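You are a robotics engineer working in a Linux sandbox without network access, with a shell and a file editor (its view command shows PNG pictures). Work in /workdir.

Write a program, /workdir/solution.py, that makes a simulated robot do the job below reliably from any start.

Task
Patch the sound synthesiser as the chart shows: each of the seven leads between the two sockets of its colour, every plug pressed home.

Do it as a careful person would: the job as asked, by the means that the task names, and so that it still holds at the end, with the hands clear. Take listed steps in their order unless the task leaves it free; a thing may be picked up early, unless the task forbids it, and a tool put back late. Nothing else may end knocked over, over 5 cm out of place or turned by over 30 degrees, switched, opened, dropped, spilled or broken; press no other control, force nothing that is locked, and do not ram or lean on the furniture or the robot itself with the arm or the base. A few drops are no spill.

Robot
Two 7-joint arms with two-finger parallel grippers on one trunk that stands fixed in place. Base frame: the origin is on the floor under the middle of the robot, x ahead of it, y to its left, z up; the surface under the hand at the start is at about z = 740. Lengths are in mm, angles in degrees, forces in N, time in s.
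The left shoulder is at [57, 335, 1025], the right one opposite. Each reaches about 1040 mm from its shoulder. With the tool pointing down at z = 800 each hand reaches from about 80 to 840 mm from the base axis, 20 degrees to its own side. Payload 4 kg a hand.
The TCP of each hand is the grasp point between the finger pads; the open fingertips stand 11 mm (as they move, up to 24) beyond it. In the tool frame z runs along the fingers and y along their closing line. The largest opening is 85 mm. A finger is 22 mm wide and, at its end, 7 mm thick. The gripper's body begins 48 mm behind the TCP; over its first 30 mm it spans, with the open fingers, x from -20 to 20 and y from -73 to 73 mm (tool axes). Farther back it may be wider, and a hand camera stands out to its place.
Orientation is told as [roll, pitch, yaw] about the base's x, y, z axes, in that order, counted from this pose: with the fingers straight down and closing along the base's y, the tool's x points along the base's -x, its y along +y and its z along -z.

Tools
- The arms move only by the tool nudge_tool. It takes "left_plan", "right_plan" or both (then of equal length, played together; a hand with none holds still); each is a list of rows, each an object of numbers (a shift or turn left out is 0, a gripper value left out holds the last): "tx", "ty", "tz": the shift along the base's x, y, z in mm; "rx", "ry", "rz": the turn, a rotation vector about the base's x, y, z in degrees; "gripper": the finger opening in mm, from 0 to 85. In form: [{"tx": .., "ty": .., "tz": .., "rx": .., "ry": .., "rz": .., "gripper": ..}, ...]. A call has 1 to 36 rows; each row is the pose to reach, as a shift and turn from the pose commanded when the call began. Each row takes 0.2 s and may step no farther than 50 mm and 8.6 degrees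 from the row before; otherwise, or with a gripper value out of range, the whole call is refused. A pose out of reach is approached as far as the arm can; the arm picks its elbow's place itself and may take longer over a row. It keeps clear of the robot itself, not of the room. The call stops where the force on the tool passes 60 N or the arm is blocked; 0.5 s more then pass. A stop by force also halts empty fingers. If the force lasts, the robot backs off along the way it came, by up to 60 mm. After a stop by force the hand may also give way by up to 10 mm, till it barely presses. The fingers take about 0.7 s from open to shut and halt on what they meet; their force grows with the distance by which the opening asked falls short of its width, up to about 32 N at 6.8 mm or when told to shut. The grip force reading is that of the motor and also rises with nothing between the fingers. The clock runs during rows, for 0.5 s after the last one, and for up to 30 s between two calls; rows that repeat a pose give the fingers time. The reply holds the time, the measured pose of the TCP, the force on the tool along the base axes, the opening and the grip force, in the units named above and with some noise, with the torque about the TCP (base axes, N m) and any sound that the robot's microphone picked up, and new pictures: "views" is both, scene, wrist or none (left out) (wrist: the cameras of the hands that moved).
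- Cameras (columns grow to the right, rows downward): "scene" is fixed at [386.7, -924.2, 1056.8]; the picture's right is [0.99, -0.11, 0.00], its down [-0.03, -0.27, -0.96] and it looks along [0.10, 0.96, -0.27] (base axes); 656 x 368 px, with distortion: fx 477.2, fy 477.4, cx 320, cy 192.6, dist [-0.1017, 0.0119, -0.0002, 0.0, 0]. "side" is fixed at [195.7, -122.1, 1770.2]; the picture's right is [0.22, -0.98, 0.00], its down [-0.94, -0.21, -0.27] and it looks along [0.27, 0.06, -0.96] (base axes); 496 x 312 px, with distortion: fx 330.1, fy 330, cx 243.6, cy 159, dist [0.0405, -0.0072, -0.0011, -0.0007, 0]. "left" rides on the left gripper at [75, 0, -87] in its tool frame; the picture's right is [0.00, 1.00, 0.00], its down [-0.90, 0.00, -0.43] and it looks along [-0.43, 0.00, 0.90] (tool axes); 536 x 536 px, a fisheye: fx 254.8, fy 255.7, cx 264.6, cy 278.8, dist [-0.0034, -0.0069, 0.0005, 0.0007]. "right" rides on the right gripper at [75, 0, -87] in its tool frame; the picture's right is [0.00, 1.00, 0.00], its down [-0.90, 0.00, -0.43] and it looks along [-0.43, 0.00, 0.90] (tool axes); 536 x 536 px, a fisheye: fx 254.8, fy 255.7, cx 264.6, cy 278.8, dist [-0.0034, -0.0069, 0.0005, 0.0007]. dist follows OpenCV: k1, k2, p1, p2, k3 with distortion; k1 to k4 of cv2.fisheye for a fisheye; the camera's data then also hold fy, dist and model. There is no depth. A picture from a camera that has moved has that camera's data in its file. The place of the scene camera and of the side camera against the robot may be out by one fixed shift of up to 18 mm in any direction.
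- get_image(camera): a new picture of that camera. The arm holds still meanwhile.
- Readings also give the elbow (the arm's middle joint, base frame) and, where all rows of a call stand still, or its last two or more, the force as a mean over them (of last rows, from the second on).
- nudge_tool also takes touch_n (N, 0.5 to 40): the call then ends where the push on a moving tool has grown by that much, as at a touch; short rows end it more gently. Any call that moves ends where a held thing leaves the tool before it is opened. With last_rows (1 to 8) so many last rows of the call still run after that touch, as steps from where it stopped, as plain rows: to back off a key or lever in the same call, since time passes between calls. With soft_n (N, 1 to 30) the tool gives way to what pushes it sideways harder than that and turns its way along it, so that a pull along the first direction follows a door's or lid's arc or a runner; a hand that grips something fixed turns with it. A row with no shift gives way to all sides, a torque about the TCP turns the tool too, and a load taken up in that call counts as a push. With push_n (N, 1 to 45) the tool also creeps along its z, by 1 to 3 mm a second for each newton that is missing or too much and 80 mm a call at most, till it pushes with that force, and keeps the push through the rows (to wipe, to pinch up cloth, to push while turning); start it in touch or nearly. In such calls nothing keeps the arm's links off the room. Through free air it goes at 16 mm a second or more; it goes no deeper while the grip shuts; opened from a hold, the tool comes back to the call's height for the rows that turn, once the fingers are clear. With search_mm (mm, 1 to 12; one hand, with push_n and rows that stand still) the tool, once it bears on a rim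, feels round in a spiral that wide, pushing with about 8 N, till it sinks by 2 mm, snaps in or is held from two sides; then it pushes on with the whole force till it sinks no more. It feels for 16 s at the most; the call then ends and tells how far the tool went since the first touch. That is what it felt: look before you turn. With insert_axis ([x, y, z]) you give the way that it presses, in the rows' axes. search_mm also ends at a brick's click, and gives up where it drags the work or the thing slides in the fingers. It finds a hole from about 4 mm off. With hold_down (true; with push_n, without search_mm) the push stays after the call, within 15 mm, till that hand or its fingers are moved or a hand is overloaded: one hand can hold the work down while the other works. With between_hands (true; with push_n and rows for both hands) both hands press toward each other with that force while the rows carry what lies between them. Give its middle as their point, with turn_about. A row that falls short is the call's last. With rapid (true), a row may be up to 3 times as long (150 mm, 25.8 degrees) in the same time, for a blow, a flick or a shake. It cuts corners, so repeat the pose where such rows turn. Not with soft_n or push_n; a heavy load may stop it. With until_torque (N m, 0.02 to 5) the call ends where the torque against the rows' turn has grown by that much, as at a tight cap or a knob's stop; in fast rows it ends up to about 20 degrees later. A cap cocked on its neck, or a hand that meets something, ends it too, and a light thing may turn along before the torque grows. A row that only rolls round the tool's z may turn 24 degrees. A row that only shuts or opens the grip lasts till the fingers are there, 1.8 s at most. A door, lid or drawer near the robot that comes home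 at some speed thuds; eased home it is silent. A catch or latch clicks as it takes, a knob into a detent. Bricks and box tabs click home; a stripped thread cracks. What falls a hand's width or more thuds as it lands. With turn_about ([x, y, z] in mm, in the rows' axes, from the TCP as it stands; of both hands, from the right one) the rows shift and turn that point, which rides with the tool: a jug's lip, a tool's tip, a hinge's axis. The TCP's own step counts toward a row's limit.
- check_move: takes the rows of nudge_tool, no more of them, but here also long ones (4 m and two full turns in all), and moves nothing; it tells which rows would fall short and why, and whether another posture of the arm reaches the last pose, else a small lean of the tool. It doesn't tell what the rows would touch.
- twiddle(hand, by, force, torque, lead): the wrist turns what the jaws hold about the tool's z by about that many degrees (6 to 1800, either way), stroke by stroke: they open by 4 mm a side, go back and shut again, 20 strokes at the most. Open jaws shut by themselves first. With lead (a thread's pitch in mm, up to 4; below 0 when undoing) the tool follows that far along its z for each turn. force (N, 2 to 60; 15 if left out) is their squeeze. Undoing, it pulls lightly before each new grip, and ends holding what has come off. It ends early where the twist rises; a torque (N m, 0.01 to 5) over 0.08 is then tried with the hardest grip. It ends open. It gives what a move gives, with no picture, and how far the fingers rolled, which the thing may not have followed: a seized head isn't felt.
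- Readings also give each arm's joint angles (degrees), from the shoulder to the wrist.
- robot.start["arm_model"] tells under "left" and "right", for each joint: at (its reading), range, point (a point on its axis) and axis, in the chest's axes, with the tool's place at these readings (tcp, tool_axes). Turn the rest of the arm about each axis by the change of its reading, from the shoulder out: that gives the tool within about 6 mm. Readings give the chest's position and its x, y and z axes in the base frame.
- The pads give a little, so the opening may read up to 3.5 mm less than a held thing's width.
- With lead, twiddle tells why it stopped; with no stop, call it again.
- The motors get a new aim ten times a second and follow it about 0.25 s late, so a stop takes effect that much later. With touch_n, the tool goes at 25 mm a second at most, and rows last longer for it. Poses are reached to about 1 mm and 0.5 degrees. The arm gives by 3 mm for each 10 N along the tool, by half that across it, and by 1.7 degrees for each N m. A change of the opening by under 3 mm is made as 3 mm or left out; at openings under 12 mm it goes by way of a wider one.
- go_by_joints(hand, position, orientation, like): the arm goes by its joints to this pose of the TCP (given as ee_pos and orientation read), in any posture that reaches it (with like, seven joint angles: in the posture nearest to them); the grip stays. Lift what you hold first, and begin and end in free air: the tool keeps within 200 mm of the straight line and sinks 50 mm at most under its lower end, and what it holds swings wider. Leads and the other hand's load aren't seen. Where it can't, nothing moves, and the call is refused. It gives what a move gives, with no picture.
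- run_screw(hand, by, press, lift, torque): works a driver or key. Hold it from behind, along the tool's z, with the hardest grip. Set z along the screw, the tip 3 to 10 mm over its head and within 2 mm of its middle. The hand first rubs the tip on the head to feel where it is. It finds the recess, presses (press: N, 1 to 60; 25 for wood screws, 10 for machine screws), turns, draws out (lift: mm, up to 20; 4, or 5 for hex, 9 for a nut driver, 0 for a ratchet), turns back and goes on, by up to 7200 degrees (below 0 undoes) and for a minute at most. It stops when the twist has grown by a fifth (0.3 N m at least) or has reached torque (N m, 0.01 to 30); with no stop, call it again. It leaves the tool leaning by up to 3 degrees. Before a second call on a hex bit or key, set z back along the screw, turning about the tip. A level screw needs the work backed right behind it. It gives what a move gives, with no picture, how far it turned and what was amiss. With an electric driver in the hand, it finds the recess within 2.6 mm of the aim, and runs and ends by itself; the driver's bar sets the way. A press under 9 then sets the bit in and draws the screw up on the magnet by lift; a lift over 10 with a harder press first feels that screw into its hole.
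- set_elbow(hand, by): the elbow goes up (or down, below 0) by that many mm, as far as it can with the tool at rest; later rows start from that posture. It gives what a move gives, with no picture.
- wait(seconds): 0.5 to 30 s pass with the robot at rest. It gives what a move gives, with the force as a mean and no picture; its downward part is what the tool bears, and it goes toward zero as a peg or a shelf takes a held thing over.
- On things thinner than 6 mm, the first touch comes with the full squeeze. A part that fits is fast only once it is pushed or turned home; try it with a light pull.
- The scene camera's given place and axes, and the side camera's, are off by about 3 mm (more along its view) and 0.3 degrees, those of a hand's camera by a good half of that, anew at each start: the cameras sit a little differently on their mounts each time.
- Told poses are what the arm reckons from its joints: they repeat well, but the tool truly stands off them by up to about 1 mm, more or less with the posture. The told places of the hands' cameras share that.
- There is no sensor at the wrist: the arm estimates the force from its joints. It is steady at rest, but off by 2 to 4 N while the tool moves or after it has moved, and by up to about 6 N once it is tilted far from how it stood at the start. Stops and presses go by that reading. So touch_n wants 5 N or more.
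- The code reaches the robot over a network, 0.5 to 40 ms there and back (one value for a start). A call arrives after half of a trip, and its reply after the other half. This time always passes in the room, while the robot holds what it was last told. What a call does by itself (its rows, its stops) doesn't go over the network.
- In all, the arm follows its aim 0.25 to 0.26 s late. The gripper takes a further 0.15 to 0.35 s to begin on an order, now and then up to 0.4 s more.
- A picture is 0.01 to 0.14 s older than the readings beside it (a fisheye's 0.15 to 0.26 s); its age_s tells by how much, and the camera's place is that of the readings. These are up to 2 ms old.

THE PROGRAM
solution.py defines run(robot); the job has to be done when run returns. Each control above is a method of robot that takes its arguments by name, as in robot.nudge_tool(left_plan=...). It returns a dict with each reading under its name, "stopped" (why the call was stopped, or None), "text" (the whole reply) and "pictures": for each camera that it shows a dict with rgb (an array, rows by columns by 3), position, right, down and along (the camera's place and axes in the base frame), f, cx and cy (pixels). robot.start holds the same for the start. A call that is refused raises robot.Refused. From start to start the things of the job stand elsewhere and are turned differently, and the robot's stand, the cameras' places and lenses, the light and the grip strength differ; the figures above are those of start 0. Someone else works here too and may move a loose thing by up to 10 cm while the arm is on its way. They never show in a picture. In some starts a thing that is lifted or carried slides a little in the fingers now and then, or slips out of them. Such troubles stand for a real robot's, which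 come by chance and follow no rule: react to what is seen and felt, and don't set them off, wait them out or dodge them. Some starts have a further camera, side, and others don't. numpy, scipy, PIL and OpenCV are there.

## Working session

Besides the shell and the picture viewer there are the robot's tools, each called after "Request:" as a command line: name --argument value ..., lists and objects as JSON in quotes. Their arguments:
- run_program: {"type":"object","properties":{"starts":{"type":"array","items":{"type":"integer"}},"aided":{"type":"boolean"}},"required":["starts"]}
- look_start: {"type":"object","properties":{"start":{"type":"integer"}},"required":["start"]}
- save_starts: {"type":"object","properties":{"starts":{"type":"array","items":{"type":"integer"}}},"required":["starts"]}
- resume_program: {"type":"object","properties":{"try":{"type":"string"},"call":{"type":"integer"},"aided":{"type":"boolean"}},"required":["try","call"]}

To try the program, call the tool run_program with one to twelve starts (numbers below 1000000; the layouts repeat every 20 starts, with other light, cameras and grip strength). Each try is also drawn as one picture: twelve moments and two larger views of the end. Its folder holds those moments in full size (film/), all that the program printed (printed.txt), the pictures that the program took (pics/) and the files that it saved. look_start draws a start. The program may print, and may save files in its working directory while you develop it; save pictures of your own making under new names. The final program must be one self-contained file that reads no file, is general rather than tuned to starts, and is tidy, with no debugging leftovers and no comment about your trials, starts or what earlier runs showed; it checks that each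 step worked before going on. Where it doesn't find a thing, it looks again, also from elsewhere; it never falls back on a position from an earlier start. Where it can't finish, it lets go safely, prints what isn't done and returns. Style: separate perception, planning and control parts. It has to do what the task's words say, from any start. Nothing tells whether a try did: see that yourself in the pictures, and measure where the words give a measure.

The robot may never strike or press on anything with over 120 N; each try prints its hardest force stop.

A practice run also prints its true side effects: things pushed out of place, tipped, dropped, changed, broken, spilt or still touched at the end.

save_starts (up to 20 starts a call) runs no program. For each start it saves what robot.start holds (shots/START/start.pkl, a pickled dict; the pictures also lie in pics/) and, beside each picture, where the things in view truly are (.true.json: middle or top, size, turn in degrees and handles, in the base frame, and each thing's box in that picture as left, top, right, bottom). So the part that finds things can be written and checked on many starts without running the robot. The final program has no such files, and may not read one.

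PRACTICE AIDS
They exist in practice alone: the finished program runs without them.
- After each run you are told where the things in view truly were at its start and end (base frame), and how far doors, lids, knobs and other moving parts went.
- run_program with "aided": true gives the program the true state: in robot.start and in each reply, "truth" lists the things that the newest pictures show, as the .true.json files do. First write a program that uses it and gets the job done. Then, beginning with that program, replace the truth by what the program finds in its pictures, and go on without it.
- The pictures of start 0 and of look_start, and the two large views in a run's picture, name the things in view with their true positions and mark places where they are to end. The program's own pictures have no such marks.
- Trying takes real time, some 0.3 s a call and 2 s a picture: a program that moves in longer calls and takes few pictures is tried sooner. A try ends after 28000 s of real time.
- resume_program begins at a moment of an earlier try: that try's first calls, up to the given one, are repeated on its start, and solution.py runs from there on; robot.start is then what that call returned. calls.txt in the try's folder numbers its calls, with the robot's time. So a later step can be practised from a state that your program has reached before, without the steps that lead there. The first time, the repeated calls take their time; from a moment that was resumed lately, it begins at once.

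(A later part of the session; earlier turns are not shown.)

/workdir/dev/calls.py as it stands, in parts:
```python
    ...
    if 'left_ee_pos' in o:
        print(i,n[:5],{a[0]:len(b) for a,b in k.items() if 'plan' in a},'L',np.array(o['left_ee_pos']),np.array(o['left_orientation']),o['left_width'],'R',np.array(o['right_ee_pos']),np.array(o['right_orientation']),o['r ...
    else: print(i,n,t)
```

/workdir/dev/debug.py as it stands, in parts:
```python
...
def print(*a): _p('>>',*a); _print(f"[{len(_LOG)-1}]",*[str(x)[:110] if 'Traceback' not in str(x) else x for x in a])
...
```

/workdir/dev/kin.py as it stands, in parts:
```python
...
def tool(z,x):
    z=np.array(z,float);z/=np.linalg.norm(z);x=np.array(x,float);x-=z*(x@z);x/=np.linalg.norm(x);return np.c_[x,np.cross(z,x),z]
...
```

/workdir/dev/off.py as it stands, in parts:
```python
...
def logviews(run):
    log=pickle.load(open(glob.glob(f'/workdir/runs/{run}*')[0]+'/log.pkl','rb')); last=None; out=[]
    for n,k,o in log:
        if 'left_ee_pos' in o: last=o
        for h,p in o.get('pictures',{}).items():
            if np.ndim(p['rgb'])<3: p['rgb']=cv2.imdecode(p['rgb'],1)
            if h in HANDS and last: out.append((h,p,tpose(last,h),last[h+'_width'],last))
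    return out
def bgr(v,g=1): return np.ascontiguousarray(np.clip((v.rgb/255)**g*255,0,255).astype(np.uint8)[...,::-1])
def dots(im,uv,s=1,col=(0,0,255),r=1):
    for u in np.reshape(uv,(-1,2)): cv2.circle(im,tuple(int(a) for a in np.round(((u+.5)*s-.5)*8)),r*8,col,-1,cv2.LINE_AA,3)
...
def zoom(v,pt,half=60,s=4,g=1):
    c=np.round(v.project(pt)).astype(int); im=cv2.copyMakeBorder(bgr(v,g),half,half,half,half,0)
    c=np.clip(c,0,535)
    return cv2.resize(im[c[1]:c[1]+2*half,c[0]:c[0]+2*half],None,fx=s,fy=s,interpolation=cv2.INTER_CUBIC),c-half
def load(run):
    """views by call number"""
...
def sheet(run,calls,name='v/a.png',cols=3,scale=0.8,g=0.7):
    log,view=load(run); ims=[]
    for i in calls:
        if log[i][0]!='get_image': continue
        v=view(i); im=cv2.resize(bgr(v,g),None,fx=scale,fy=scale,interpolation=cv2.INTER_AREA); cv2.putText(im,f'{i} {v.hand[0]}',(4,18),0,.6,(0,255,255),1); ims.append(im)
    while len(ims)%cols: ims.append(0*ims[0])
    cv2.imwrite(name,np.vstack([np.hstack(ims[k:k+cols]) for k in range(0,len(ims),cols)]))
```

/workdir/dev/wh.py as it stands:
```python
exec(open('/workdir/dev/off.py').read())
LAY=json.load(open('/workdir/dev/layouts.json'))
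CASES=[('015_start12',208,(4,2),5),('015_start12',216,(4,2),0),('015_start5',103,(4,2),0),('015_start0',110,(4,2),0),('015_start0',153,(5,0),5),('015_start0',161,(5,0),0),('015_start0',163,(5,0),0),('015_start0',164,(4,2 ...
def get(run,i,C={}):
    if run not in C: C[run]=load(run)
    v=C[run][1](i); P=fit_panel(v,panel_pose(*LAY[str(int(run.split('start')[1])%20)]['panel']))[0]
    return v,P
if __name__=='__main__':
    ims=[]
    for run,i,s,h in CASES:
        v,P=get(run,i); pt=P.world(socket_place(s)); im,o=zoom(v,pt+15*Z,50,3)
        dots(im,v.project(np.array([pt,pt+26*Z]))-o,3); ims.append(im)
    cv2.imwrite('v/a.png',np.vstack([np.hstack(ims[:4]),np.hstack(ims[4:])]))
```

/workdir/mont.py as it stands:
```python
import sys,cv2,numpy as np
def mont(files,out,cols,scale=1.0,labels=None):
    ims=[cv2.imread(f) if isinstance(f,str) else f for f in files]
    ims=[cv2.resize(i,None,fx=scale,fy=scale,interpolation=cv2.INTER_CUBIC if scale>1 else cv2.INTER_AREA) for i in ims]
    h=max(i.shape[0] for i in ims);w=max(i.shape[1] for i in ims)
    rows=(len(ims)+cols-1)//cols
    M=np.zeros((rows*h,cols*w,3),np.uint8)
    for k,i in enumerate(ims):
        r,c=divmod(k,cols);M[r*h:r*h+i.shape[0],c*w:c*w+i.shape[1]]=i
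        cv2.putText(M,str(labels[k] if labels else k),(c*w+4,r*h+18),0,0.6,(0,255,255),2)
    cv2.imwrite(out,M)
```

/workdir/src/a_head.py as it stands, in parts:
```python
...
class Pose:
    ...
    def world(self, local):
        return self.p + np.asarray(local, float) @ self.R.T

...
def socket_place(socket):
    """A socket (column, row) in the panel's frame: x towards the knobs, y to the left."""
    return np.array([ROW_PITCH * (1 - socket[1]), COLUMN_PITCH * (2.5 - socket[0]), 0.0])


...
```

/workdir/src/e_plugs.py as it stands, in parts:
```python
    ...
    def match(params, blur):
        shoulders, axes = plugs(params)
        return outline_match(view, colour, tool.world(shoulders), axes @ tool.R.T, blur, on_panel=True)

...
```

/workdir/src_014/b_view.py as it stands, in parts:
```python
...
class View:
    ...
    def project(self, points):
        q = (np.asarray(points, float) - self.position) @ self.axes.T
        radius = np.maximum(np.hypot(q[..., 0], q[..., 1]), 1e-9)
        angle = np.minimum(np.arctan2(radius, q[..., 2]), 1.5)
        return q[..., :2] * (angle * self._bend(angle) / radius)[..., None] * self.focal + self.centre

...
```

Request:
run_program --starts '[0,5,7,12]' --aided true

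```text
start 0: the program ran to its end; ended at 690 s after 504 calls; force stops 0; side effects: none; picture: runs/016_start0/film.png
truly, at the start (base frame, mm): red patch lead middle [713.0, 309.0, 742.0]; red plug middle [663.0, 217.0, 746.0], turned 163.0 degrees; red plug middle [703.0, 205.0, 746.0], turned -17.0 degrees; yellow patch lead middle [485.0, -284.0, 742.0]; yellow plug middle [406.0, -216.0, 746.0], turned -142.0 degrees; yellow plug middle [439.0, -191.0, 746.0], turned -142.0 degrees; green patch lead middle [504.0, 291.0, 742.0]; green plug middle [437.0, 211.0, 746.0], turned -28.0 degrees; green plug middle [474.0, 191.0, 746.0], turned -29.0 degrees; blue patch lead middle [586.0, -404.0, 742.0]; blue plug middle [597.0, -300.0, 746.0], turned -18.0 degrees; blue plug middle [637.0, -313.0, 746.0], turned -18.0 degrees; orange patch lead middle [368.0, -31.0, 742.0]; orange plug middle [386.0, 72.0, 746.0], turned -22.0 degrees; orange plug middle [425.0, 56.0, 746.0], turned -22.0 degrees; purple patch lead middle [587.0, 324.0, 742.0]
truly, at the end (base frame, mm): red patch lead middle [652.0, 52.0, 849.0]; red plug middle [596.0, 13.0, 795.0], turned 124.0 degrees; red plug middle [597.0, 67.0, 795.0], turned -103.0 degrees; yellow patch lead middle [626.0, 19.0, 840.0]; yellow plug middle [596.0, -41.0, 795.0], turned 113.0 degrees; yellow plug middle [562.0, 14.0, 795.0], turned -103.0 degrees; green patch lead middle [512.0, -97.0, 827.0]; green plug middle [560.0, -148.0, 795.0], turned 124.0 degrees; green plug middle [528.0, 14.0, 795.0], turned -99.0 degrees; blue patch lead middle [610.0, -10.0, 848.0]; blue plug middle [561.0, -94.0, 795.0], turned 109.0 degrees; blue plug middle [563.0, 68.0, 795.0], turned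 -103.0 degrees; orange patch lead middle [552.0, -112.0, 813.0]; orange plug middle [562.0, -41.0, 795.0], turned -127.0 degrees; orange plug middle [595.0, -95.0, 795.0], turned 104.0 degrees; purple patch lead middle [524.0, -157.0, 833.0]
[29] The right arm keeps its posture: it found no way there; nothing moved
[35] The right arm keeps its posture: it found no way there; nothing moved
[47] The right arm keeps its posture: it found no way there; nothing moved
[501] All seven leads are patched.

start 5: the program ran to its end; ended at 742 s after 549 calls; force stops 0; side effects: none; picture: runs/016_start5/film.png
truly, at the start (base frame, mm): red patch lead middle [480.0, 235.0, 743.0]; red plug middle [532.0, 140.0, 746.0], turned 73.0 degrees; red plug middle [563.0, 175.0, 746.0], turned 132.0 degrees; yellow patch lead middle [417.0, -344.0, 742.0]; yellow plug middle [355.0, -261.0, 746.0], turned -155.0 degrees; yellow plug middle [393.0, -243.0, 746.0], turned -155.0 degrees; green patch lead middle [312.0, 262.0, 742.0]; green plug middle [278.0, 164.0, 746.0], turned -7.0 degrees; green plug middle [320.0, 158.0, 746.0], turned -7.0 degrees; blue patch lead middle [589.0, -440.0, 742.0]; blue plug middle [557.0, -341.0, 746.0], turned 6.0 degrees; blue plug middle [599.0, -336.0, 746.0], turned 6.0 degrees; orange patch lead middle [379.0, -184.0, 742.0]; orange plug middle [354.0, -108.0, 746.0], turned -141.0 degrees; orange plug middle [386.0, -82.0, 746.0], turned 40.0 degrees; purple patch lead middle [495.0, 222.0, 744.0]
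truly, at the end (base frame, mm): red patch lead middle [590.0, -4.0, 810.0]; red plug middle [541.0, 28.0, 795.0], turned -103.0 degrees; red plug middle [538.0, -25.0, 795.0], turned 104.0 degrees; yellow patch lead middle [566.0, -25.0, 816.0]; yellow plug middle [534.0, -79.0, 795.0], turned 110.0 degrees; yellow plug middle [504.0, -23.0, 795.0], turned -96.0 degrees; green patch lead middle [531.0, -101.0, 836.0]; green plug middle [470.0, -21.0, 795.0], turned -109.0 degrees; green plug middle [493.0, -185.0, 795.0], turned 89.0 degrees; blue patch lead middle [497.0, -71.0, 835.0]; blue plug middle [507.0, 31.0, 796.0], turned -122.0 degrees; blue plug middle [497.0, -131.0, 795.0], turned 101.0 degrees; orange patch lead middle [514.0, -81.0, 809.0]; orange plug middle [531.0, -133.0, 795.0], turned 174.0 degrees; orange plug middle [500.0, -77.0, 798.0], turned 180.0 degrees; purple patch lead middle [521.0, -107.0, 849.0]
[174] orange lead: stopped in row 14 (right hand): the held thing left the tool; the commanded pose is now the measu
[467] white lead: the plug moved as it was taken
[498] white lead: the plug moved as it was taken
[549] All seven leads are patched.

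start 7: the program ran to its end; ended at 880 s after 646 calls; force stops 0; side effects: white patch a is still touched; picture: runs/016_start7/film.png
truly, at the start (base frame, mm): red patch lead middle [632.0, 403.0, 742.0]; red plug middle [579.0, 314.0, 746.0], turned 161.0 degrees; red plug middle [619.0, 300.0, 746.0], turned -19.0 degrees; yellow patch lead middle [402.0, -215.0, 743.0]; yellow plug middle [371.0, -115.0, 746.0], turned -178.0 degrees; yellow plug middle [413.0, -114.0, 746.0], turned 1.0 degrees; green patch lead middle [357.0, 371.0, 743.0]; green plug middle [363.0, 270.0, 746.0], turned 167.0 degrees; green plug middle [404.0, 274.0, 746.0], turned -163.0 degrees; blue patch lead middle [556.0, -329.0, 742.0]; blue plug middle [556.0, -225.0, 746.0], turned -12.0 degrees; blue plug middle [597.0, -233.0, 746.0], turned -12.0 degrees; orange patch lead middle [370.0, -39.0, 742.0]; orange plug middle [331.0, 60.0, 746.0], turned -178.0 degrees; orange plug middle [372.0, 62.0, 746.0], turned 3.0 degrees; purple patch lead middle [363.0, 286.0, 742.0]
truly, at the end (base frame, mm): red patch lead middle [604.0, 151.0, 811.0]; red plug middle [551.0, 181.0, 795.0], turned -110.0 degrees; red plug middle [556.0, 127.0, 795.0], turned 101.0 degrees; yellow patch lead middle [566.0, 58.0, 825.0]; yellow plug middle [522.0, 124.0, 795.0], turned -123.0 degrees; yellow plug middle [561.0, 74.0, 795.0], turned 114.0 degrees; green patch lead middle [560.0, 51.0, 840.0]; green plug middle [488.0, 121.0, 795.0], turned -120.0 degrees; green plug middle [538.0, -37.0, 795.0], turned 119.0 degrees; blue patch lead middle [517.0, 63.0, 836.0]; blue plug middle [517.0, 178.0, 795.0], turned -125.0 degrees; blue plug middle [533.0, 17.0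, 795.0], turned 104.0 degrees; orange patch lead middle [590.0, 83.0, 830.0]; orange plug middle [567.0, 20.0, 795.0], turned 113.0 degrees; orange plug middle [527.0, 70.0, 795.0], turned -78.0 degrees; purple patch lead middle [578.0, 22.0, 837.0]
[106] yellow lead: the plug moved as it was taken
[139] yellow lead: the pin didn't go into its socket
[490] white lead: the plug moved as it was taken
[503] white lead: the plug moved as it was taken
[516] white lead: the plug moved as it was taken
[529] white lead: the plug moved as it was taken
[542] white lead: the plug moved as it was taken
[555] white lead: the plug moved as it was taken
[568] white lead: the plug moved as it was taken
[585] white lead: the plug moved as it was taken
[598] white lead: the plug moved as it was taken
[621] white lead: the plug has shifted in the fingers
[644] white lead: the left hand fell short by 55 mm and 2 degrees
[645] Stopped: the left hand fell short by 375 mm and 57 degrees
[646] Stopped: the left hand fell short by 366 mm and 56 degrees
[646] Not patched: white

start 12: the program ran to its end; ended at 758 s after 572 calls; force stops 0; side effects: none; picture: runs/016_start12/film.png
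truly, at the start (base frame, mm): red patch lead middle [462.0, 359.0, 742.0]; red plug middle [477.0, 256.0, 746.0], turned -160.0 degrees; red plug middle [516.0, 270.0, 746.0], turned 20.0 degrees; yellow patch lead middle [440.0, -350.0, 744.0]; yellow plug middle [389.0, -260.0, 746.0], turned 15.0 degrees; yellow plug middle [428.0, -245.0, 746.0], turned 8.0 degrees; green patch lead middle [252.0, 341.0, 743.0]; green plug middle [233.0, 238.0, 746.0], turned 49.0 degrees; green plug middle [275.0, 239.0, 746.0], turned 1.0 degrees; blue patch lead middle [472.0, -325.0, 742.0]; blue plug middle [486.0, -220.0, 746.0], turned 159.0 degrees; blue plug middle [525.0, -237.0, 746.0], turned -18.0 degrees; orange patch lead middle [216.0, -137.0, 742.0]; orange plug middle [256.0, -40.0, 746.0], turned -35.0 degrees; orange plug middle [291.0, -64.0, 746.0], turned -35.0 degrees; purple patch lead middle [213.0, 247.0, 742.0]
truly, at the end (base frame, mm): red patch lead middle [510.0, 118.0, 815.0]; red plug middle [452.0, 144.0, 795.0], turned -89.0 degrees; red plug middle [459.0, 91.0, 795.0], turned 105.0 degrees; yellow patch lead middle [450.0, 23.0, 810.0]; yellow plug middle [425.0, 87.0, 795.0], turned -124.0 degrees; yellow plug middle [465.0, 37.0, 795.0], turned 107.0 degrees; green patch lead middle [389.0, -27.0, 822.0]; green plug middle [444.0, -74.0, 795.0], turned 123.0 degrees; green plug middle [391.0, 82.0, 795.0], turned -89.0 degrees; blue patch lead middle [423.0, 28.0, 834.0]; blue plug middle [418.0, 140.0, 795.0], turned -101.0 degrees; blue plug middle [438.0, -21.0, 795.0], turned 101.0 degrees; orange patch lead middle [495.0, 37.0, 817.0]; orange plug middle [471.0, -16.0, 798.0], turned 118.0 degrees; orange plug middle [431.0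, 33.0, 795.0], turned -98.0 degrees; purple patch lead middle [485.0, -16.0, 830.0]
[212] orange lead: a plug doesn't go home
[410] green lead: the plug moved as it was taken
[498] white lead: the plug moved as it was taken
[511] white lead: the plug moved as it was taken
[528] white lead: the plug moved as it was taken
[572] All seven leads are patched.
```

View /workdir/runs/016_start0/film.png

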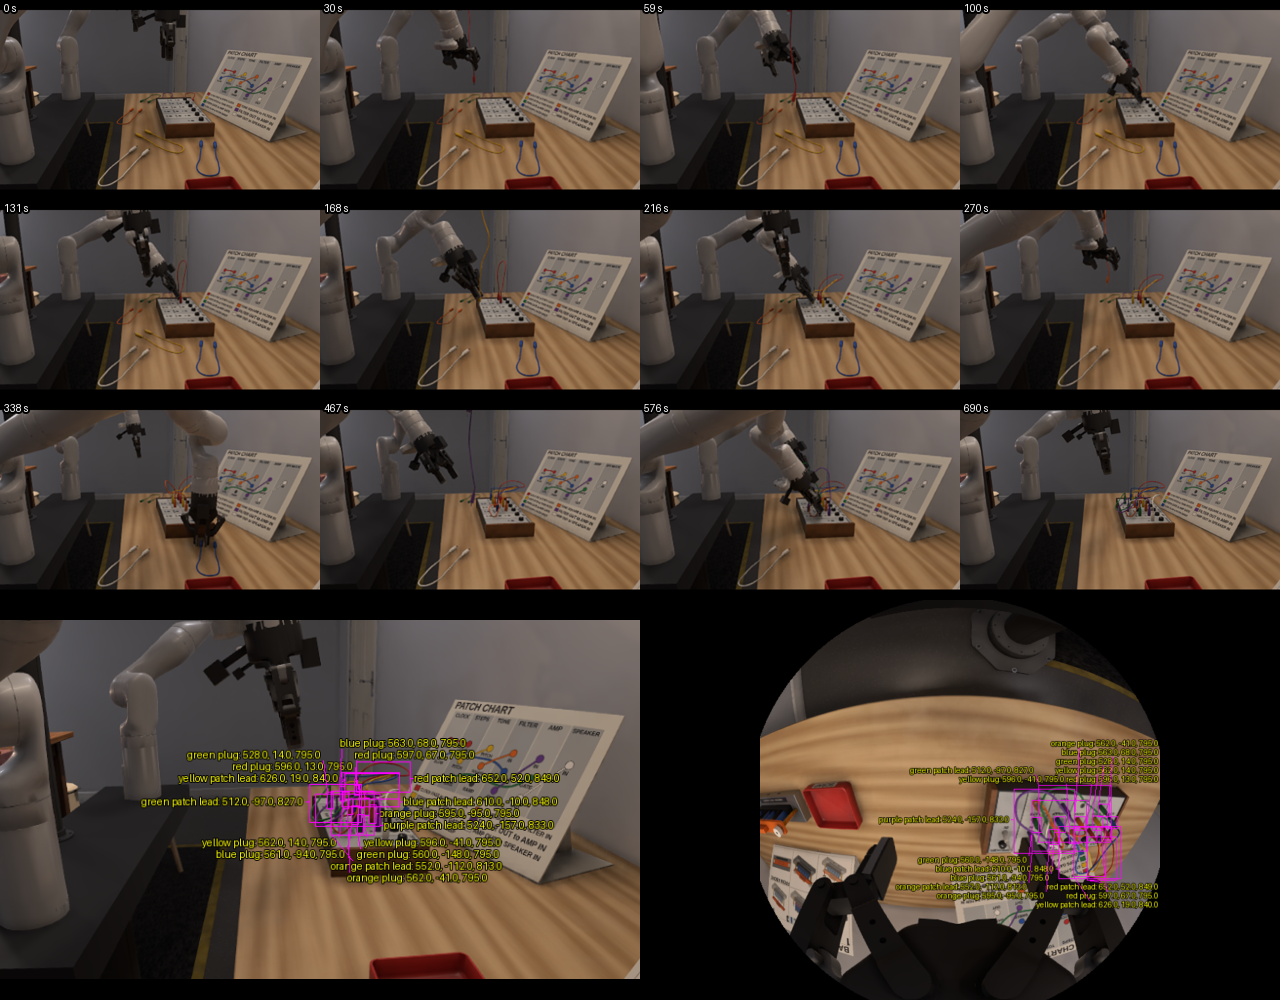

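```bash
cd /workdir; cat > dev/seat.py <<'EOF'
# changes of seated plugs' heights
exec(open('/workdir/dev/off.py').read())
import re
for run in sys.argv[1:]:
    log=pickle.load(open(f'/workdir/runs/{run}/log.pkl','rb')); lines=open(f'/workdir/runs/{run}/trace.txt').read().split('\n')
    ph={int(m[1]):m[2] for l in lines if (m:=re.match(r'\[(\d+)\|\d+\] ([a-z].*)',l))}
    home=[]; cur=''
    for i,(n,k,o) in enumerate(log):
        for x in o.get('truth',[]):
            if not x['name'].endswith('plug'): continue
            c=np.array(x['centre'])
            h=[e for e in home if e['n']==x['name'] and np.linalg.norm(e['c'][:2]-c[:2])<8 and c[2]<812]
            if h:
                e=h[0]
                if abs(c[2]-e['c'][2])>=1 and max(c[2],e['c'][2])>=796 or abs(x['tilt']-e['t'])>5: print(run[-7:],i,n[:5],x['name'],c,'tilt',x['tilt'],'|',cur,o.get('heard') or '')
                e['c']=c; e['t']=x['tilt']
            elif 793<c[2]<=795 and x['tilt']<6: home.append(dict(n=x['name'],c=c,t=x['tilt']))
        cur=ph.get(i,cur)
EOF
python3 dev/seat.py 016_start0 016_start5 016_start7 016_start12 | cut -c1-130 | head -60
```

```text
_start5 546 nudge blue plug [509.  30. 796.] tilt 6 | face_socket white left (0, 0) 
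```

```bash
cd /workdir && f(){ cut -c1-140 runs/$1/trace.txt | grep -v "swing\|hanging_plug 1\|aim \[" | awk -F'[][|]' -v a=$2 -v b=$3 '$2>=a && $2<=b'; }; f 016_start12 180 212; echo; f 016_start12 560 572 | grep -v "h 0.0\|h 0.5\|h -\|h 1.0"; echo; f 016_start5 170 245
```

```text
[181|251]    held_plug 0.85 [10.3  0.  31.3] 40.0 -> [10.5  0.2 31.5] 40.2 err [ 1.4  2.  -1.2] tilt 0/118
[183|254]    enter True fwd/left/z [ 1.7  0.2 -8.8] F [1.6, 2.9, 6.2] err [ 1.5  1.8 -1.6] tilt 1/118
[185|258]    press 22.0 [  1.    1.1 -12.5] False
[188|261]    standing_plug orange (3, 0) h 2.5
[191|265]    close_on right w 10.9 f 42.8 [ 9.6 -0.  32.9] 35 at [470.7 -16.3 800.4]
[193|268]    press 23.0 [  1.    0.6 -10.9] False
[196|270]    standing_plug orange (3, 0) h 4.0
[199|274]    close_on right w 10.9 f 42.9 [ 9.8  0.  32.6] 35 at [470.7 -16.3 801.9]
[201|277]    press 26.0 [  1.3   0.7 -10. ] False
[204|280]    standing_plug orange (3, 0) h 3.5
[207|284]    close_on right w 10.9 f 42.2 [ 9.3 -0.  32. ] 35 at [470.7 -16.3 801.4]
[209|287]    press 30.0 [  1.2   1.  -11.4] False
[212|290]    standing_plug orange (3, 0) h 3.5
[212|290] >> orange lead: a plug doesn't go home
[212|290] plug_in orange left (2, 1)

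[560|744]    standing_plug white (4, 2) h 4.0
[563|748]    close_on left w 11.2 f 43.4 [ 9.3 -0.  33.3] 35 at [409.6 -78.  801.9]
[564|750]   ! snap 
[565|751]    press 23.0 [  0.2  -0.6 -14.1] True
[568|753] inspect white
[571|756]    standing_plug red (0, 0) h 2.5
[571|756]    standing_plug orange (2, 1) h 1.5
[571|756]    standing_plug purple (3, 2) h 2.0
[571|756] put_down white
[572|758] >> All seven leads are patched.

[170|249]    hanging_plug 2 0.92 off [ -1.2 -14.    2.7] tilt 18 err [ 0.4 -0.7 -0.1] tilt 18/-128
[170|249]    air_grasp gap 140 rpy [ 22. -34.  65.]
[172|254]    close_on right w 11.2 f 35.0 [10.4 -0.  32. ] 37 at [407.3  51.2 877.7]
[173|254]    held_plug 0.62 [10.4 -0.  32. ] 37.1 -> [ 9.8  0.3 31.2] 37.1 err [-0.7  0.3  0.9] tilt 18/-128
[173|254] plug_in orange right (3, 0)
[174|258]   ! None stopped in row 14 (right hand): the held thing left the tool; the commanded pose is now the measured one
[174|258] >> orange lead: stopped in row 14 (right hand): the held thing left the tool; the commanded pose is now the measured one
[174|258] hand_over orange left
[190|275]    hanging_plug 2 0.90 off [-3.8 -4.8  4.5] tilt 22 err [ 0.7 -0.2 -0.3] tilt 21/-133
[190|275]    air_grasp gap 136 rpy [ 26. -33.  57.]
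[192|280]    close_on right w 11.2 f 34.6 [ 9.3 -0.  32.5] 35 at [404.8  60.4 879.5]
[193|280]    held_plug 0.60 [ 9.3 -0.  32.5] 35.2 -> [ 9.1  0.5 32.4] 34.7 err [0.  0.  0.2] tilt 21/-133
[193|280] plug_in orange right (3, 0)
[195|284]    held_plug 0.78 [ 9.3 -0.  32.5] 35.2 -> [ 8.8 -1.  32. ] 34.7 err [ 0.5 -0.4  0.5] tilt 1/175
[198|288]    enter True fwd/left/z [-0.1  0.4 -7.6] F [-4.2, -2.7, 8.8] err [-0.1 -0.8  0.3] tilt 1/175
[199|290]   ! snap 
[200|291]    press 22.0 [  0.4   0.4 -13.8] True
[203|293]    standing_plug orange (3, 0) h 0.5
[203|293] plug_in orange left (2, 1)
[205|296]    held_plug 0.60 [11.6  0.  30.1] 45.9 -> [12.4 -0.1 30.9] 45.9 err [-0.2  0.1 -0.6] tilt 1/-180
[208|300]    moved_along_sight landed 1.2 [ 1.3  0.1 -3.1] err [ 0.4  0.4 -1.2] tilt 1/-180
[210|301]    held_plug 0.60 [13.7  0.  27.8] 45.9 -> [13.1  0.8 27.1] 46.2 err [-2.9  2.1  0.9] tilt 1/-180
[212|304]    moved_along_sight landed -1.2 [-1.3 -0.   3.2] err [-2.9  1.6  1.1] tilt 2/-180
[214|304]    held_plug 0.59 [11.7  0.7 30.3] 46.2 -> [11.4  0.1 30. ] 46.2 err [-0.2  0.1  0.1] tilt 1/-180
[216|307]    moved_along_sight landed 0.7 [ 0.7  0.  -1.7] err [0.4 0.7 0.1] tilt 1/-180
[218|308]    held_plug 0.63 [12.2  0.1 28.2] 46.2 -> [12.2  0.7 28.5] 45.7 err [-1.3  1.6  0.5] tilt 1/-180
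[222|317]   ! None stopped in row 3 (left hand): it sank and bears again, or is held from two sides; the commanded pose is now the measured 
[222|317]    press 18.0 [-34.6  63.7 -12. ] False
[222|317]    enter True fwd/left/z [-3.8 -0.4 -9.4] F [-0.4, 1.7, -0.2] err [-1.2  1.2  0.8] tilt 2/-180
[224|320]    press 22.0 [ -3.2   0.3 -11.1] False
[227|323]    standing_plug orange (2, 1) h 0.0
[230|327]    close_on left w 11.2 f 34.6 [ 9.4 -0.  32.4] 35 at [500.3 -77.9 798.3]
[232|330]    press 23.0 [ -0.1  -0.5 -11.2] False
[235|333]    standing_plug orange (2, 1) h 0.0
[235|333] pick_up blue
[242|343]    close_on right w 11.2 f 34.5 [13.6  0.  19.5] 90 at [ 599.2 -339.7  745.5]
[243|346] hand_over blue right
```

```bash
cd /workdir && cat > dev/zs.py <<'EOF'
# zoom on sockets: run call col row ...
exec(open('/workdir/dev/wh.py').read().replace("__name__=='__main__'","0"))
a=sys.argv[1:]; ims=[]
for spec in a:
    run,i,c,r=spec.split(','); v,P=get(run,int(i)); pt=P.world(socket_place((int(c),int(r)))); im,o=zoom(v,pt+12*Z,64,2.5,0.8)
    dots(im,v.project(np.array([pt]))-o,2.5,(0,255,0)); cv2.putText(im,f'{run[-2:]} {i}',(4,18),0,.6,(0,255,255),1); ims.append(im)
while len(ims)%4: ims.append(0*ims[0])
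cv2.imwrite('v/a.png',np.vstack([np.hstack(ims[k:k+4]) for k in range(0,len(ims),4)]))
EOF
python3 dev/zs.py 016_start12,181,3,0 016_start12,188,3,0 016_start12,212,3,0 016_start12,571,3,0 016_start5,205,2,1 016_start5,218,2,1 016_start5,227,2,1 016_start5,235,2,1
```

```text
(no output)
```

View /workdir/v/a.png

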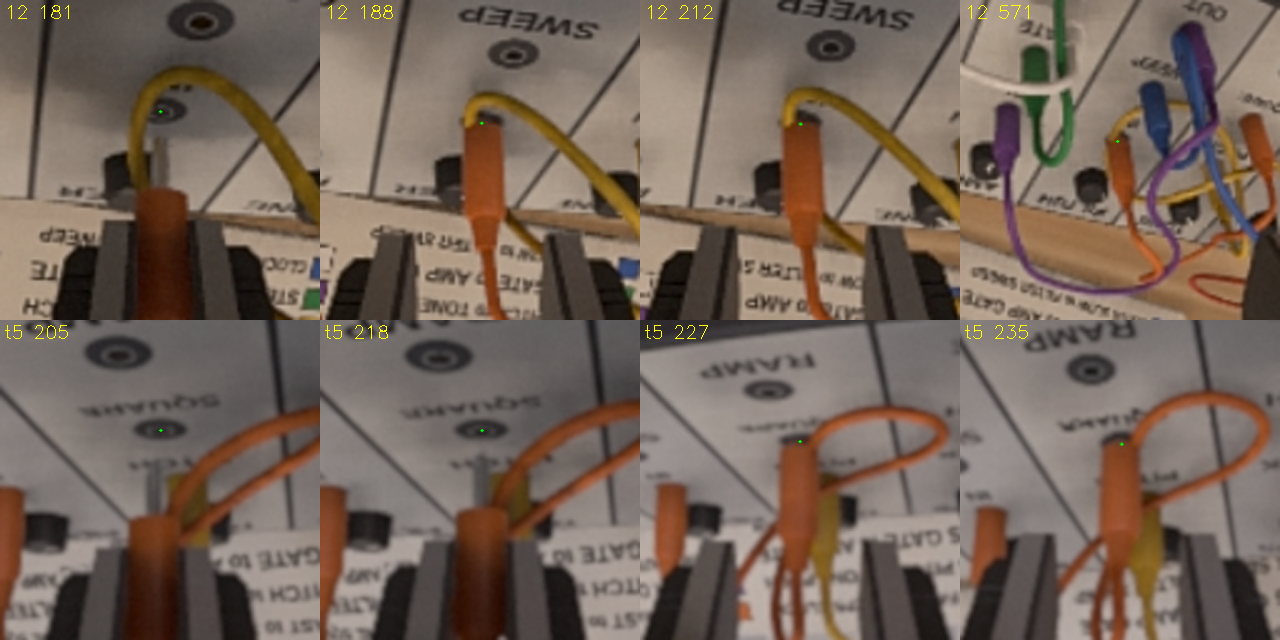

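```bash
cd /workdir && cat > dev/arch.py <<'EOF'
# per lead: view at second hover and the survey-like view at the next pick
exec(open('/workdir/dev/off.py').read())
import re
rows=[]
for run in sys.argv[1:]:
    log,view=load(run); lines=open(f'/workdir/runs/{run}/trace.txt').read().split('\n')
    last={}
    for k,l in enumerate(lines):
        m=re.match(r'\[(\d+)\|\d+\] plug_in (\w+)',l)
        if m: c=m[2]; first=True
        m=re.match(r'\[(\d+)\|\d+\] +aim',l)
        if m and first: last[c]=int(m[1]); first=False
    ims=[]
    for c,i in list(last.items())[:6]:
        v=view(i); im=cv2.resize(bgr(v,.7)[90:440,60:480],None,fx=.53,fy=.53,interpolation=cv2.INTER_AREA)[::-1,::-1].copy(); cv2.putText(im,f'{run[-2:]} {i} {c[:3]} {v.hand[0]}',(4,14),0,.45,(0,255,255),1); ims.append(im)
    while len(ims)<6: ims.append(0*ims[0])
    rows.append(np.hstack(ims))
cv2.imwrite('v/a.png',np.vstack(rows))
EOF
python3 dev/arch.py 016_start0 016_start5 016_start7 016_start12
```

```text
(no output)
```

View /workdir/v/a.png

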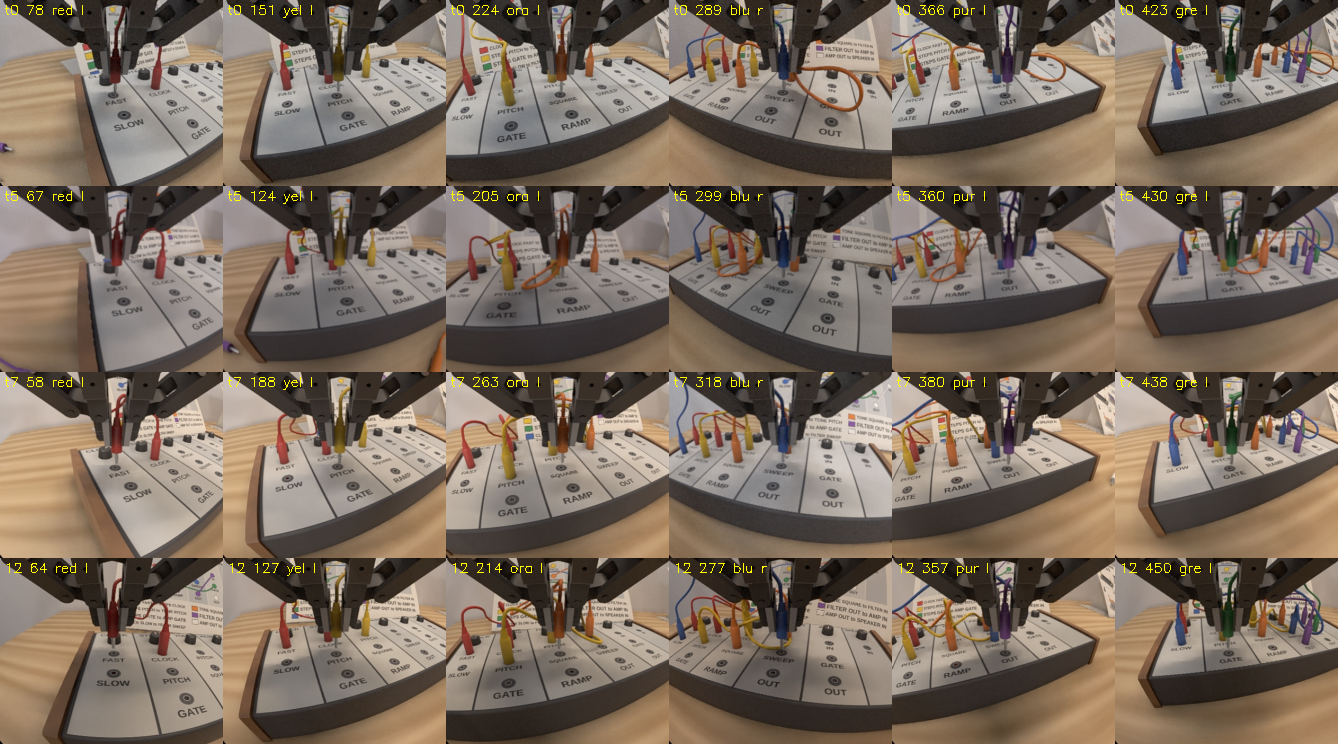

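```bash
cd /workdir && cat > dev/stat.py <<'EOF'
import re,sys,collections,numpy as np
for run in sys.argv[1:]:
    L=open(f'/workdir/runs/{run}/trace.txt').read().split('\n'); out=[]; cur=None; grasps=[]
    for l in L:
        if (m:=re.match(r'\[(\d+)\|\d+\] plug_in (\w+) (\w+)',l)): cur=[f'{m[1]}{m[2][0]}{m[3][0].upper()}']; out.append(cur); sl=None
        elif re.match(r'\[\d+\|\d+\] [a-z]',l): cur=None
        elif cur is None: continue
        elif 'held_plug' in l and sl is None: sl=re.search(r'-> \[.*?\] ([\d.]+)',l)[1]; cur.append(f'/{float(sl):.0f}')
        elif 'landed' in l: cur.append('x')
        elif 'enter' in l: cur.append('e' if 'True' in l else 'F')
        elif 'press' in l: cur.append('S' if 'True' in l else 'n')
        elif '>>' in l: cur.append('!')
    print(run[-7:],' '.join(''.join(c) for c in out))
EOF
python3 dev/stat.py 016_start0 016_start5 016_start7 016_start12; f(){ cut -c1-140 runs/$1/trace.txt | grep -v "swing\|hanging_plug 1" | awk -F'[][|]' -v a=$2 -v b=$3 '$2>=a && $2<=b'; }; f 016_start5 205 218 | grep aim; f 016_start7 103 139; f 016_start7 486 503; f 016_start7 598 646 | grep -v hanging_pl
```

```text
_start0 46rR!/35ennS 74rL/35xenS 140yR/41eS 149yL/35eS 204oR/36enS 222oL/34enS 276bL/34eS 287bR/37eS 341pR/35xenS 364pL/34eS 411gR/34eS 421gL/34eS 472wR/36eS 482wL/39xeS
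_start5 55rR/36eS 65rL/38eS 113yR/38eS 122yL/37eS 173oR! 193oR/35eS 203oL/46xxxnenn 280bL/35enS 297bR/36eS 343pR/35xeS 358pL/35enS 418gR/37eS 428gL/39eS 513wR/36eS 524wL/35eS
_start7 46rR/34eS 56rL/37eS 117yR/40xxxnF! 157yR/39xxenS 186yL/34xenS 251oR/46eS 261oL/34eS 307bL/35eS 316bR/35eS 368pR/36eS 378pL/38eS 425gR/37eS 436gL/37eS 609wR/38eS 619wL/36!
start12 51rR/37eS 62rL/39eS 114yR/35eS 125yL/35eS 179oR/40ennnn! 212oL/39eS 266bL/35eS 275bR/35xeS 332pR/34xenS 355pL/35eS 421gR/35xxenS 448gL/34eS 539wR/39eS 550wL/35enS
[205|296]    aim [ 0.8  1.5 -0.4]
[210|301]    aim [ 0.7  0.9 -0.5]
[214|304]    aim [ 0.4  0.5 -0.6]
[218|308]    aim [ 0.7  1.3 -0.5]
[103|166]    close_on right w 11.2 f 41.6 [ 9.8  0.  31.3] 40 at [432.7 197.9 875.6]
[104|166]    held_plug 0.68 [ 9.8  0.  31.3] 40.2 -> [11.7  0.  33.7] 39.9 err [-0.  -4.3  1.7] tilt 12/173
[106|168] >> yellow lead: the plug moved as it was taken
[106|168] hand_over yellow left
[114|176]    hanging_plug 2 0.95 off [-8.5 -8.2 -5. ] tilt 10 err [ 0.6 -0.3  0.1] tilt 11/172
[114|176]    air_grasp gap 127 rpy [ 11. -35.  72.]
[116|181]    close_on right w 11.2 f 42.1 [10.5  0.  31.4] 40 at [432.1 202.8 870. ]
[117|181]    held_plug 0.76 [10.5  0.  31.4] 40.3 -> [10.8  0.7 31.8] 40.3 err [-1.1 -4.2  1.7] tilt 11/172
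[117|181] plug_in yellow right (2, 0)
[119|185]    held_plug 0.74 [10.5  0.  31.4] 40.3 -> [11.2  0.6 32.4] 39.8 err [-3.9 -0.5  1.7] tilt 1/112
[119|185]    aim [0.3 2.2 0.5]
[121|188]    moved_along_sight landed -0.8 [-0.7  0.   1.7] err [-2.9 -0.8  0.9] tilt 2/112
[123|189]    held_plug 0.78 [10.5  0.6 34.1] 39.8 -> [ 9.8  0.8 33.3] 39.5 err [-2.3  0.2  0.9] tilt 3/112
[123|189]    aim [-0.5  2.6  0.4]
[125|192]    moved_along_sight landed 0.5 [ 0.5 -0.  -1.1] err [-1.6  0.4  1.6] tilt 5/112
[127|193]    held_plug 0.77 [10.2  0.8 32.3] 39.5 -> [10.9  0.4 33.2] 39.3 err [-3.1 -0.8  0.8] tilt 6/112
[127|193]    aim [0.  2.8 0.4]
[131|197]    moved_along_sight landed 3.5 [ 2.  -0.  -4.6] err [-2.3 -0.6  0.5] tilt 8/113
[133|198]    held_plug 0.77 [12.8  0.4 28.6] 39.3 -> [12.7 -1.  28.4] 39.0 err [-6.1 -3.6  3.5] tilt 8/113
[133|198]    aim [-0.4  2.2  0.3]
[138|207]   ! None stopped in row 3 (right hand): it sank and bears again, or is held from two sides; the commanded pose is now the measured
[138|207]    press 18.0 [  12.9 -113.    -3.8] False
[138|207]    enter False fwd/left/z [-0.2 -0.9 -1.2] F [0.5, -0.5, -0.6] err [-4.8 -3.3  2. ] tilt 16/115
[139|208] >> yellow lead: the pin didn't go into its socket
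[139|208] hand_over yellow left
[487|683]    close_on right w 11.2 f 41.7 [10.1  0.  31.8] 39 at [434.2 187.8 869.3]
[488|683]    held_plug 0.80 [10.1  0.  31.8] 38.8 -> [ 5.5 -0.4 26.2] 38.8 
[490|686] >> white lead: the plug moved as it was taken
[490|686] hand_over white left
[498|694]    hanging_plug 2 0.81 off [ -6.2 -18.8  -7.5] tilt 18 
[498|694]    air_grasp gap 142 rpy [ 22. -34.  66.]
[500|699]    close_on right w 11.2 f 42.3 [ 9.6 -0.  31.4] 39 at [434.4 192.2 867.5]
[501|699]    held_plug 0.80 [ 9.6 -0.  31.4] 39.3 -> [ 5.4 -0.6 26.3] 39.3 
[503|702] >> white lead: the plug moved as it was taken
[503|702] hand_over white left
[598|818] >> white lead: the plug moved as it was taken
[598|818] hand_over white left
[606|826]    air_grasp gap 138 rpy [ 19. -34.  67.]
[608|832]    close_on right w 11.2 f 41.7 [ 9.3  0.  31.3] 38 at [434.8 199.  866.1]
[609|832]    held_plug 0.79 [ 9.3  0.  31.3] 37.6 -> [ 9.3 -0.4 31.2] 37.9 
[609|832] plug_in white right (5, 0)
[611|836]    held_plug 0.82 [ 9.3  0.  31.3] 37.6 -> [ 9.5 -0.3 31.6] 37.6 
[611|836]    aim [-0.3  1.6  0.3]
[614|839]    enter True fwd/left/z [ 0.5  0.7 -7.7] F [2.3, 0.2, 3.5] 
[615|842]   ! snap 
[616|843]    press 22.0 [  0.2   0.6 -14.8] True
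[619|846]    standing_plug white (5, 0) h 0.0
[619|846] plug_in white left (4, 2)
[621|848]    held_plug 0.79 [ 9.8 -0.  32.4] 36.4 -> [ 4.9 -0.4 25.8] 36.1 
[621|848] >> white lead: the plug has shifted in the fingers
[621|848] unplug white right (5, 0)
[621|848] face_socket white right (5, 0)
[623|852]    standing_plug white (5, 0) h 0.0
[626|855]    close_on right w 11.2 f 42.1 [ 9.8 -0.  32.8] 35 at [577.5 -90.1 797.6]
[627|857]   ! pop 
[628|858] hand_over white right
[643|875]    air_grasp gap 176 rpy [-47. -55.  11.]
[644|878] >> white lead: the left hand fell short by 55 mm and 2 degrees
[644|878] put_down white
[645|879] >> Stopped: the left hand fell short by 375 mm and 57 degrees
[645|879] put_down white
[646|880] >> Stopped: the left hand fell short by 366 mm and 56 degrees
[646|880] >> Not patched: white
```

```bash
cd /workdir && python3 - <<'EOF'
exec(open('/workdir/dev/off.py').read())
np.set_printoptions(precision=0)
log,view=load('016_start7')
for i in (640,644,645,646):
    n,k,o=log[i]
    if 'left_ee_pos' in o: print(i,np.array(o['left_ee_pos']),np.array(o['left_orientation']),np.array(o['left_joint angles']),np.array(o['right_ee_pos']),o['text'][:330].replace('\n',' | '))
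ims=[]
for i in (488,501,609,621):
    v=view(i); im,o=zoom(v,v.tool.world((5,0,25)),64,2.5,.8); ims.append(im)
log2,view2=load('016_start12')
for i in (496,509,539,550):
    if log2[i][0]!='get_image': i+=2
    v=view2(i); im,o=zoom(v,v.tool.world((5,0,25)),64,2.5,.8); ims.append(im)
a=np.vstack([np.hstack(ims[:4]),np.hstack(ims[4:])])
b=np.hstack([cv2.resize(bgr(view(i),.7),(426,426)) for i in (635,639,643) if log[i][0]=='get_image']); b=cv2.copyMakeBorder(b,0,0,0,1280-b.shape[1],0)
cv2.imwrite('v/a.png',np.vstack([a,b]))
EOF
grep "^.6[34]" runs/016_start7/trace.txt | cut -c1-120 | head -14
```

```text
640 [ 350. -116.  932.] [  0. -35. -24.] [ 25.  59. -87. 109.  95.  89.  70.] [ 411. -164. 1162.] time: 874.4 | left_ee_pos: [350.0, -115.9, 932.5] | left_orientation: [0.2, -35.1, -24.2] | left_contact_force: [-0.8, 0.9, 1.1] | left_mean force: [-0.87, 0.94, 1.09] | left_moment: [0.04, -0.08, -0.03] | left_width: 85.3 | left_grasp_force: 0.1 | left_joint angles: [25.0, 59.0, -87.0, 109.2, 94.6, 89.2, 70.0] | left_elbow: [389.1, 189.0, 1247.0
644 [362. -70. 916.] [-44. -54.   9.] [ 21.  80. -83. 145. 145. 114.  36.] [ 411. -164. 1162.] time: 877.8 | left_ee_pos: [362.1, -70.3, 915.6] | left_orientation: [-44.1, -54.3, 8.8] | left_contact_force: [-0.4, 1.1, 0.0] | left_moment: [-0.19, -0.25, -0.17] | left_width: 44.0 | left_grasp_force: 0.1 | left_joint angles: [21.0, 79.9, -83.4, 145.1, 145.0, 114.4, 36.0] | left_elbow: [450.0, 191.8, 1104.8] | left hand out of reach, approache
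645 [365. -64. 917.] [-42. -54.   8.] [ 20.  79. -85. 145. 142. 114.  36.] [ 432. -169. 1162.] time: 878.8 | left_ee_pos: [364.9, -63.7, 917.2] | left_orientation: [-41.7, -53.7, 7.6] | left_contact_force: [-1.4, 0.2, -0.1] | left_moment: [-0.13, -0.37, -0.02] | left_width: 44.0 | left_grasp_force: 0.2 | left_joint angles: [20.1, 78.9, -85.3, 144.9, 141.7, 113.6, 36.4] | left_elbow: [451.1, 199.0, 1112.0] | left hand out of reach, approach
646 [367. -55. 918.] [-39. -53.   6.] [ 19.  76. -86. 145. 138. 111.  35.] [ 452. -174. 1162.] time: 879.8 | left_ee_pos: [367.2, -55.0, 918.4] | left_orientation: [-39.4, -53.0, 6.2] | left_contact_force: [-0.6, 0.7, 0.4] | left_moment: [-0.16, -0.3, -0.07] | left_width: 44.0 | left_grasp_force: 0.1 | left_joint angles: [18.7, 76.2, -85.7, 145.1, 138.1, 111.1, 35.1] | left_elbow: [449.0, 210.1, 1130.8] | left hand out of reach, approached
[635|868]    hanging_plug 1 0.66 off [-15.2 -20.6  -6. ] tilt 10 
[635|868]    swing 0.1
[639|872]    hanging_plug 1 0.65 off [ 25.5 -26.    7. ] tilt 13 
[639|872]    swing 0.9
[643|875]    hanging_plug 1 0.66 off [ 26.8 -26.5   6.5] tilt 14 
[643|875]    swing 0.0
[643|875]    hanging_plug 2 0.71 off [-25.1  14.2   7.3] tilt 38 
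[643|875]    air_grasp gap 176 rpy [-47. -55.  11.]
[644|878] >> white lead: the left hand fell short by 55 mm and 2 degrees
[644|878] put_down white
[645|879] >> Stopped: the left hand fell short by 375 mm and 57 degrees
[645|879] put_down white
[646|880] >> Stopped: the left hand fell short by 366 mm and 56 degrees
[646|880] >> Not patched: white
```

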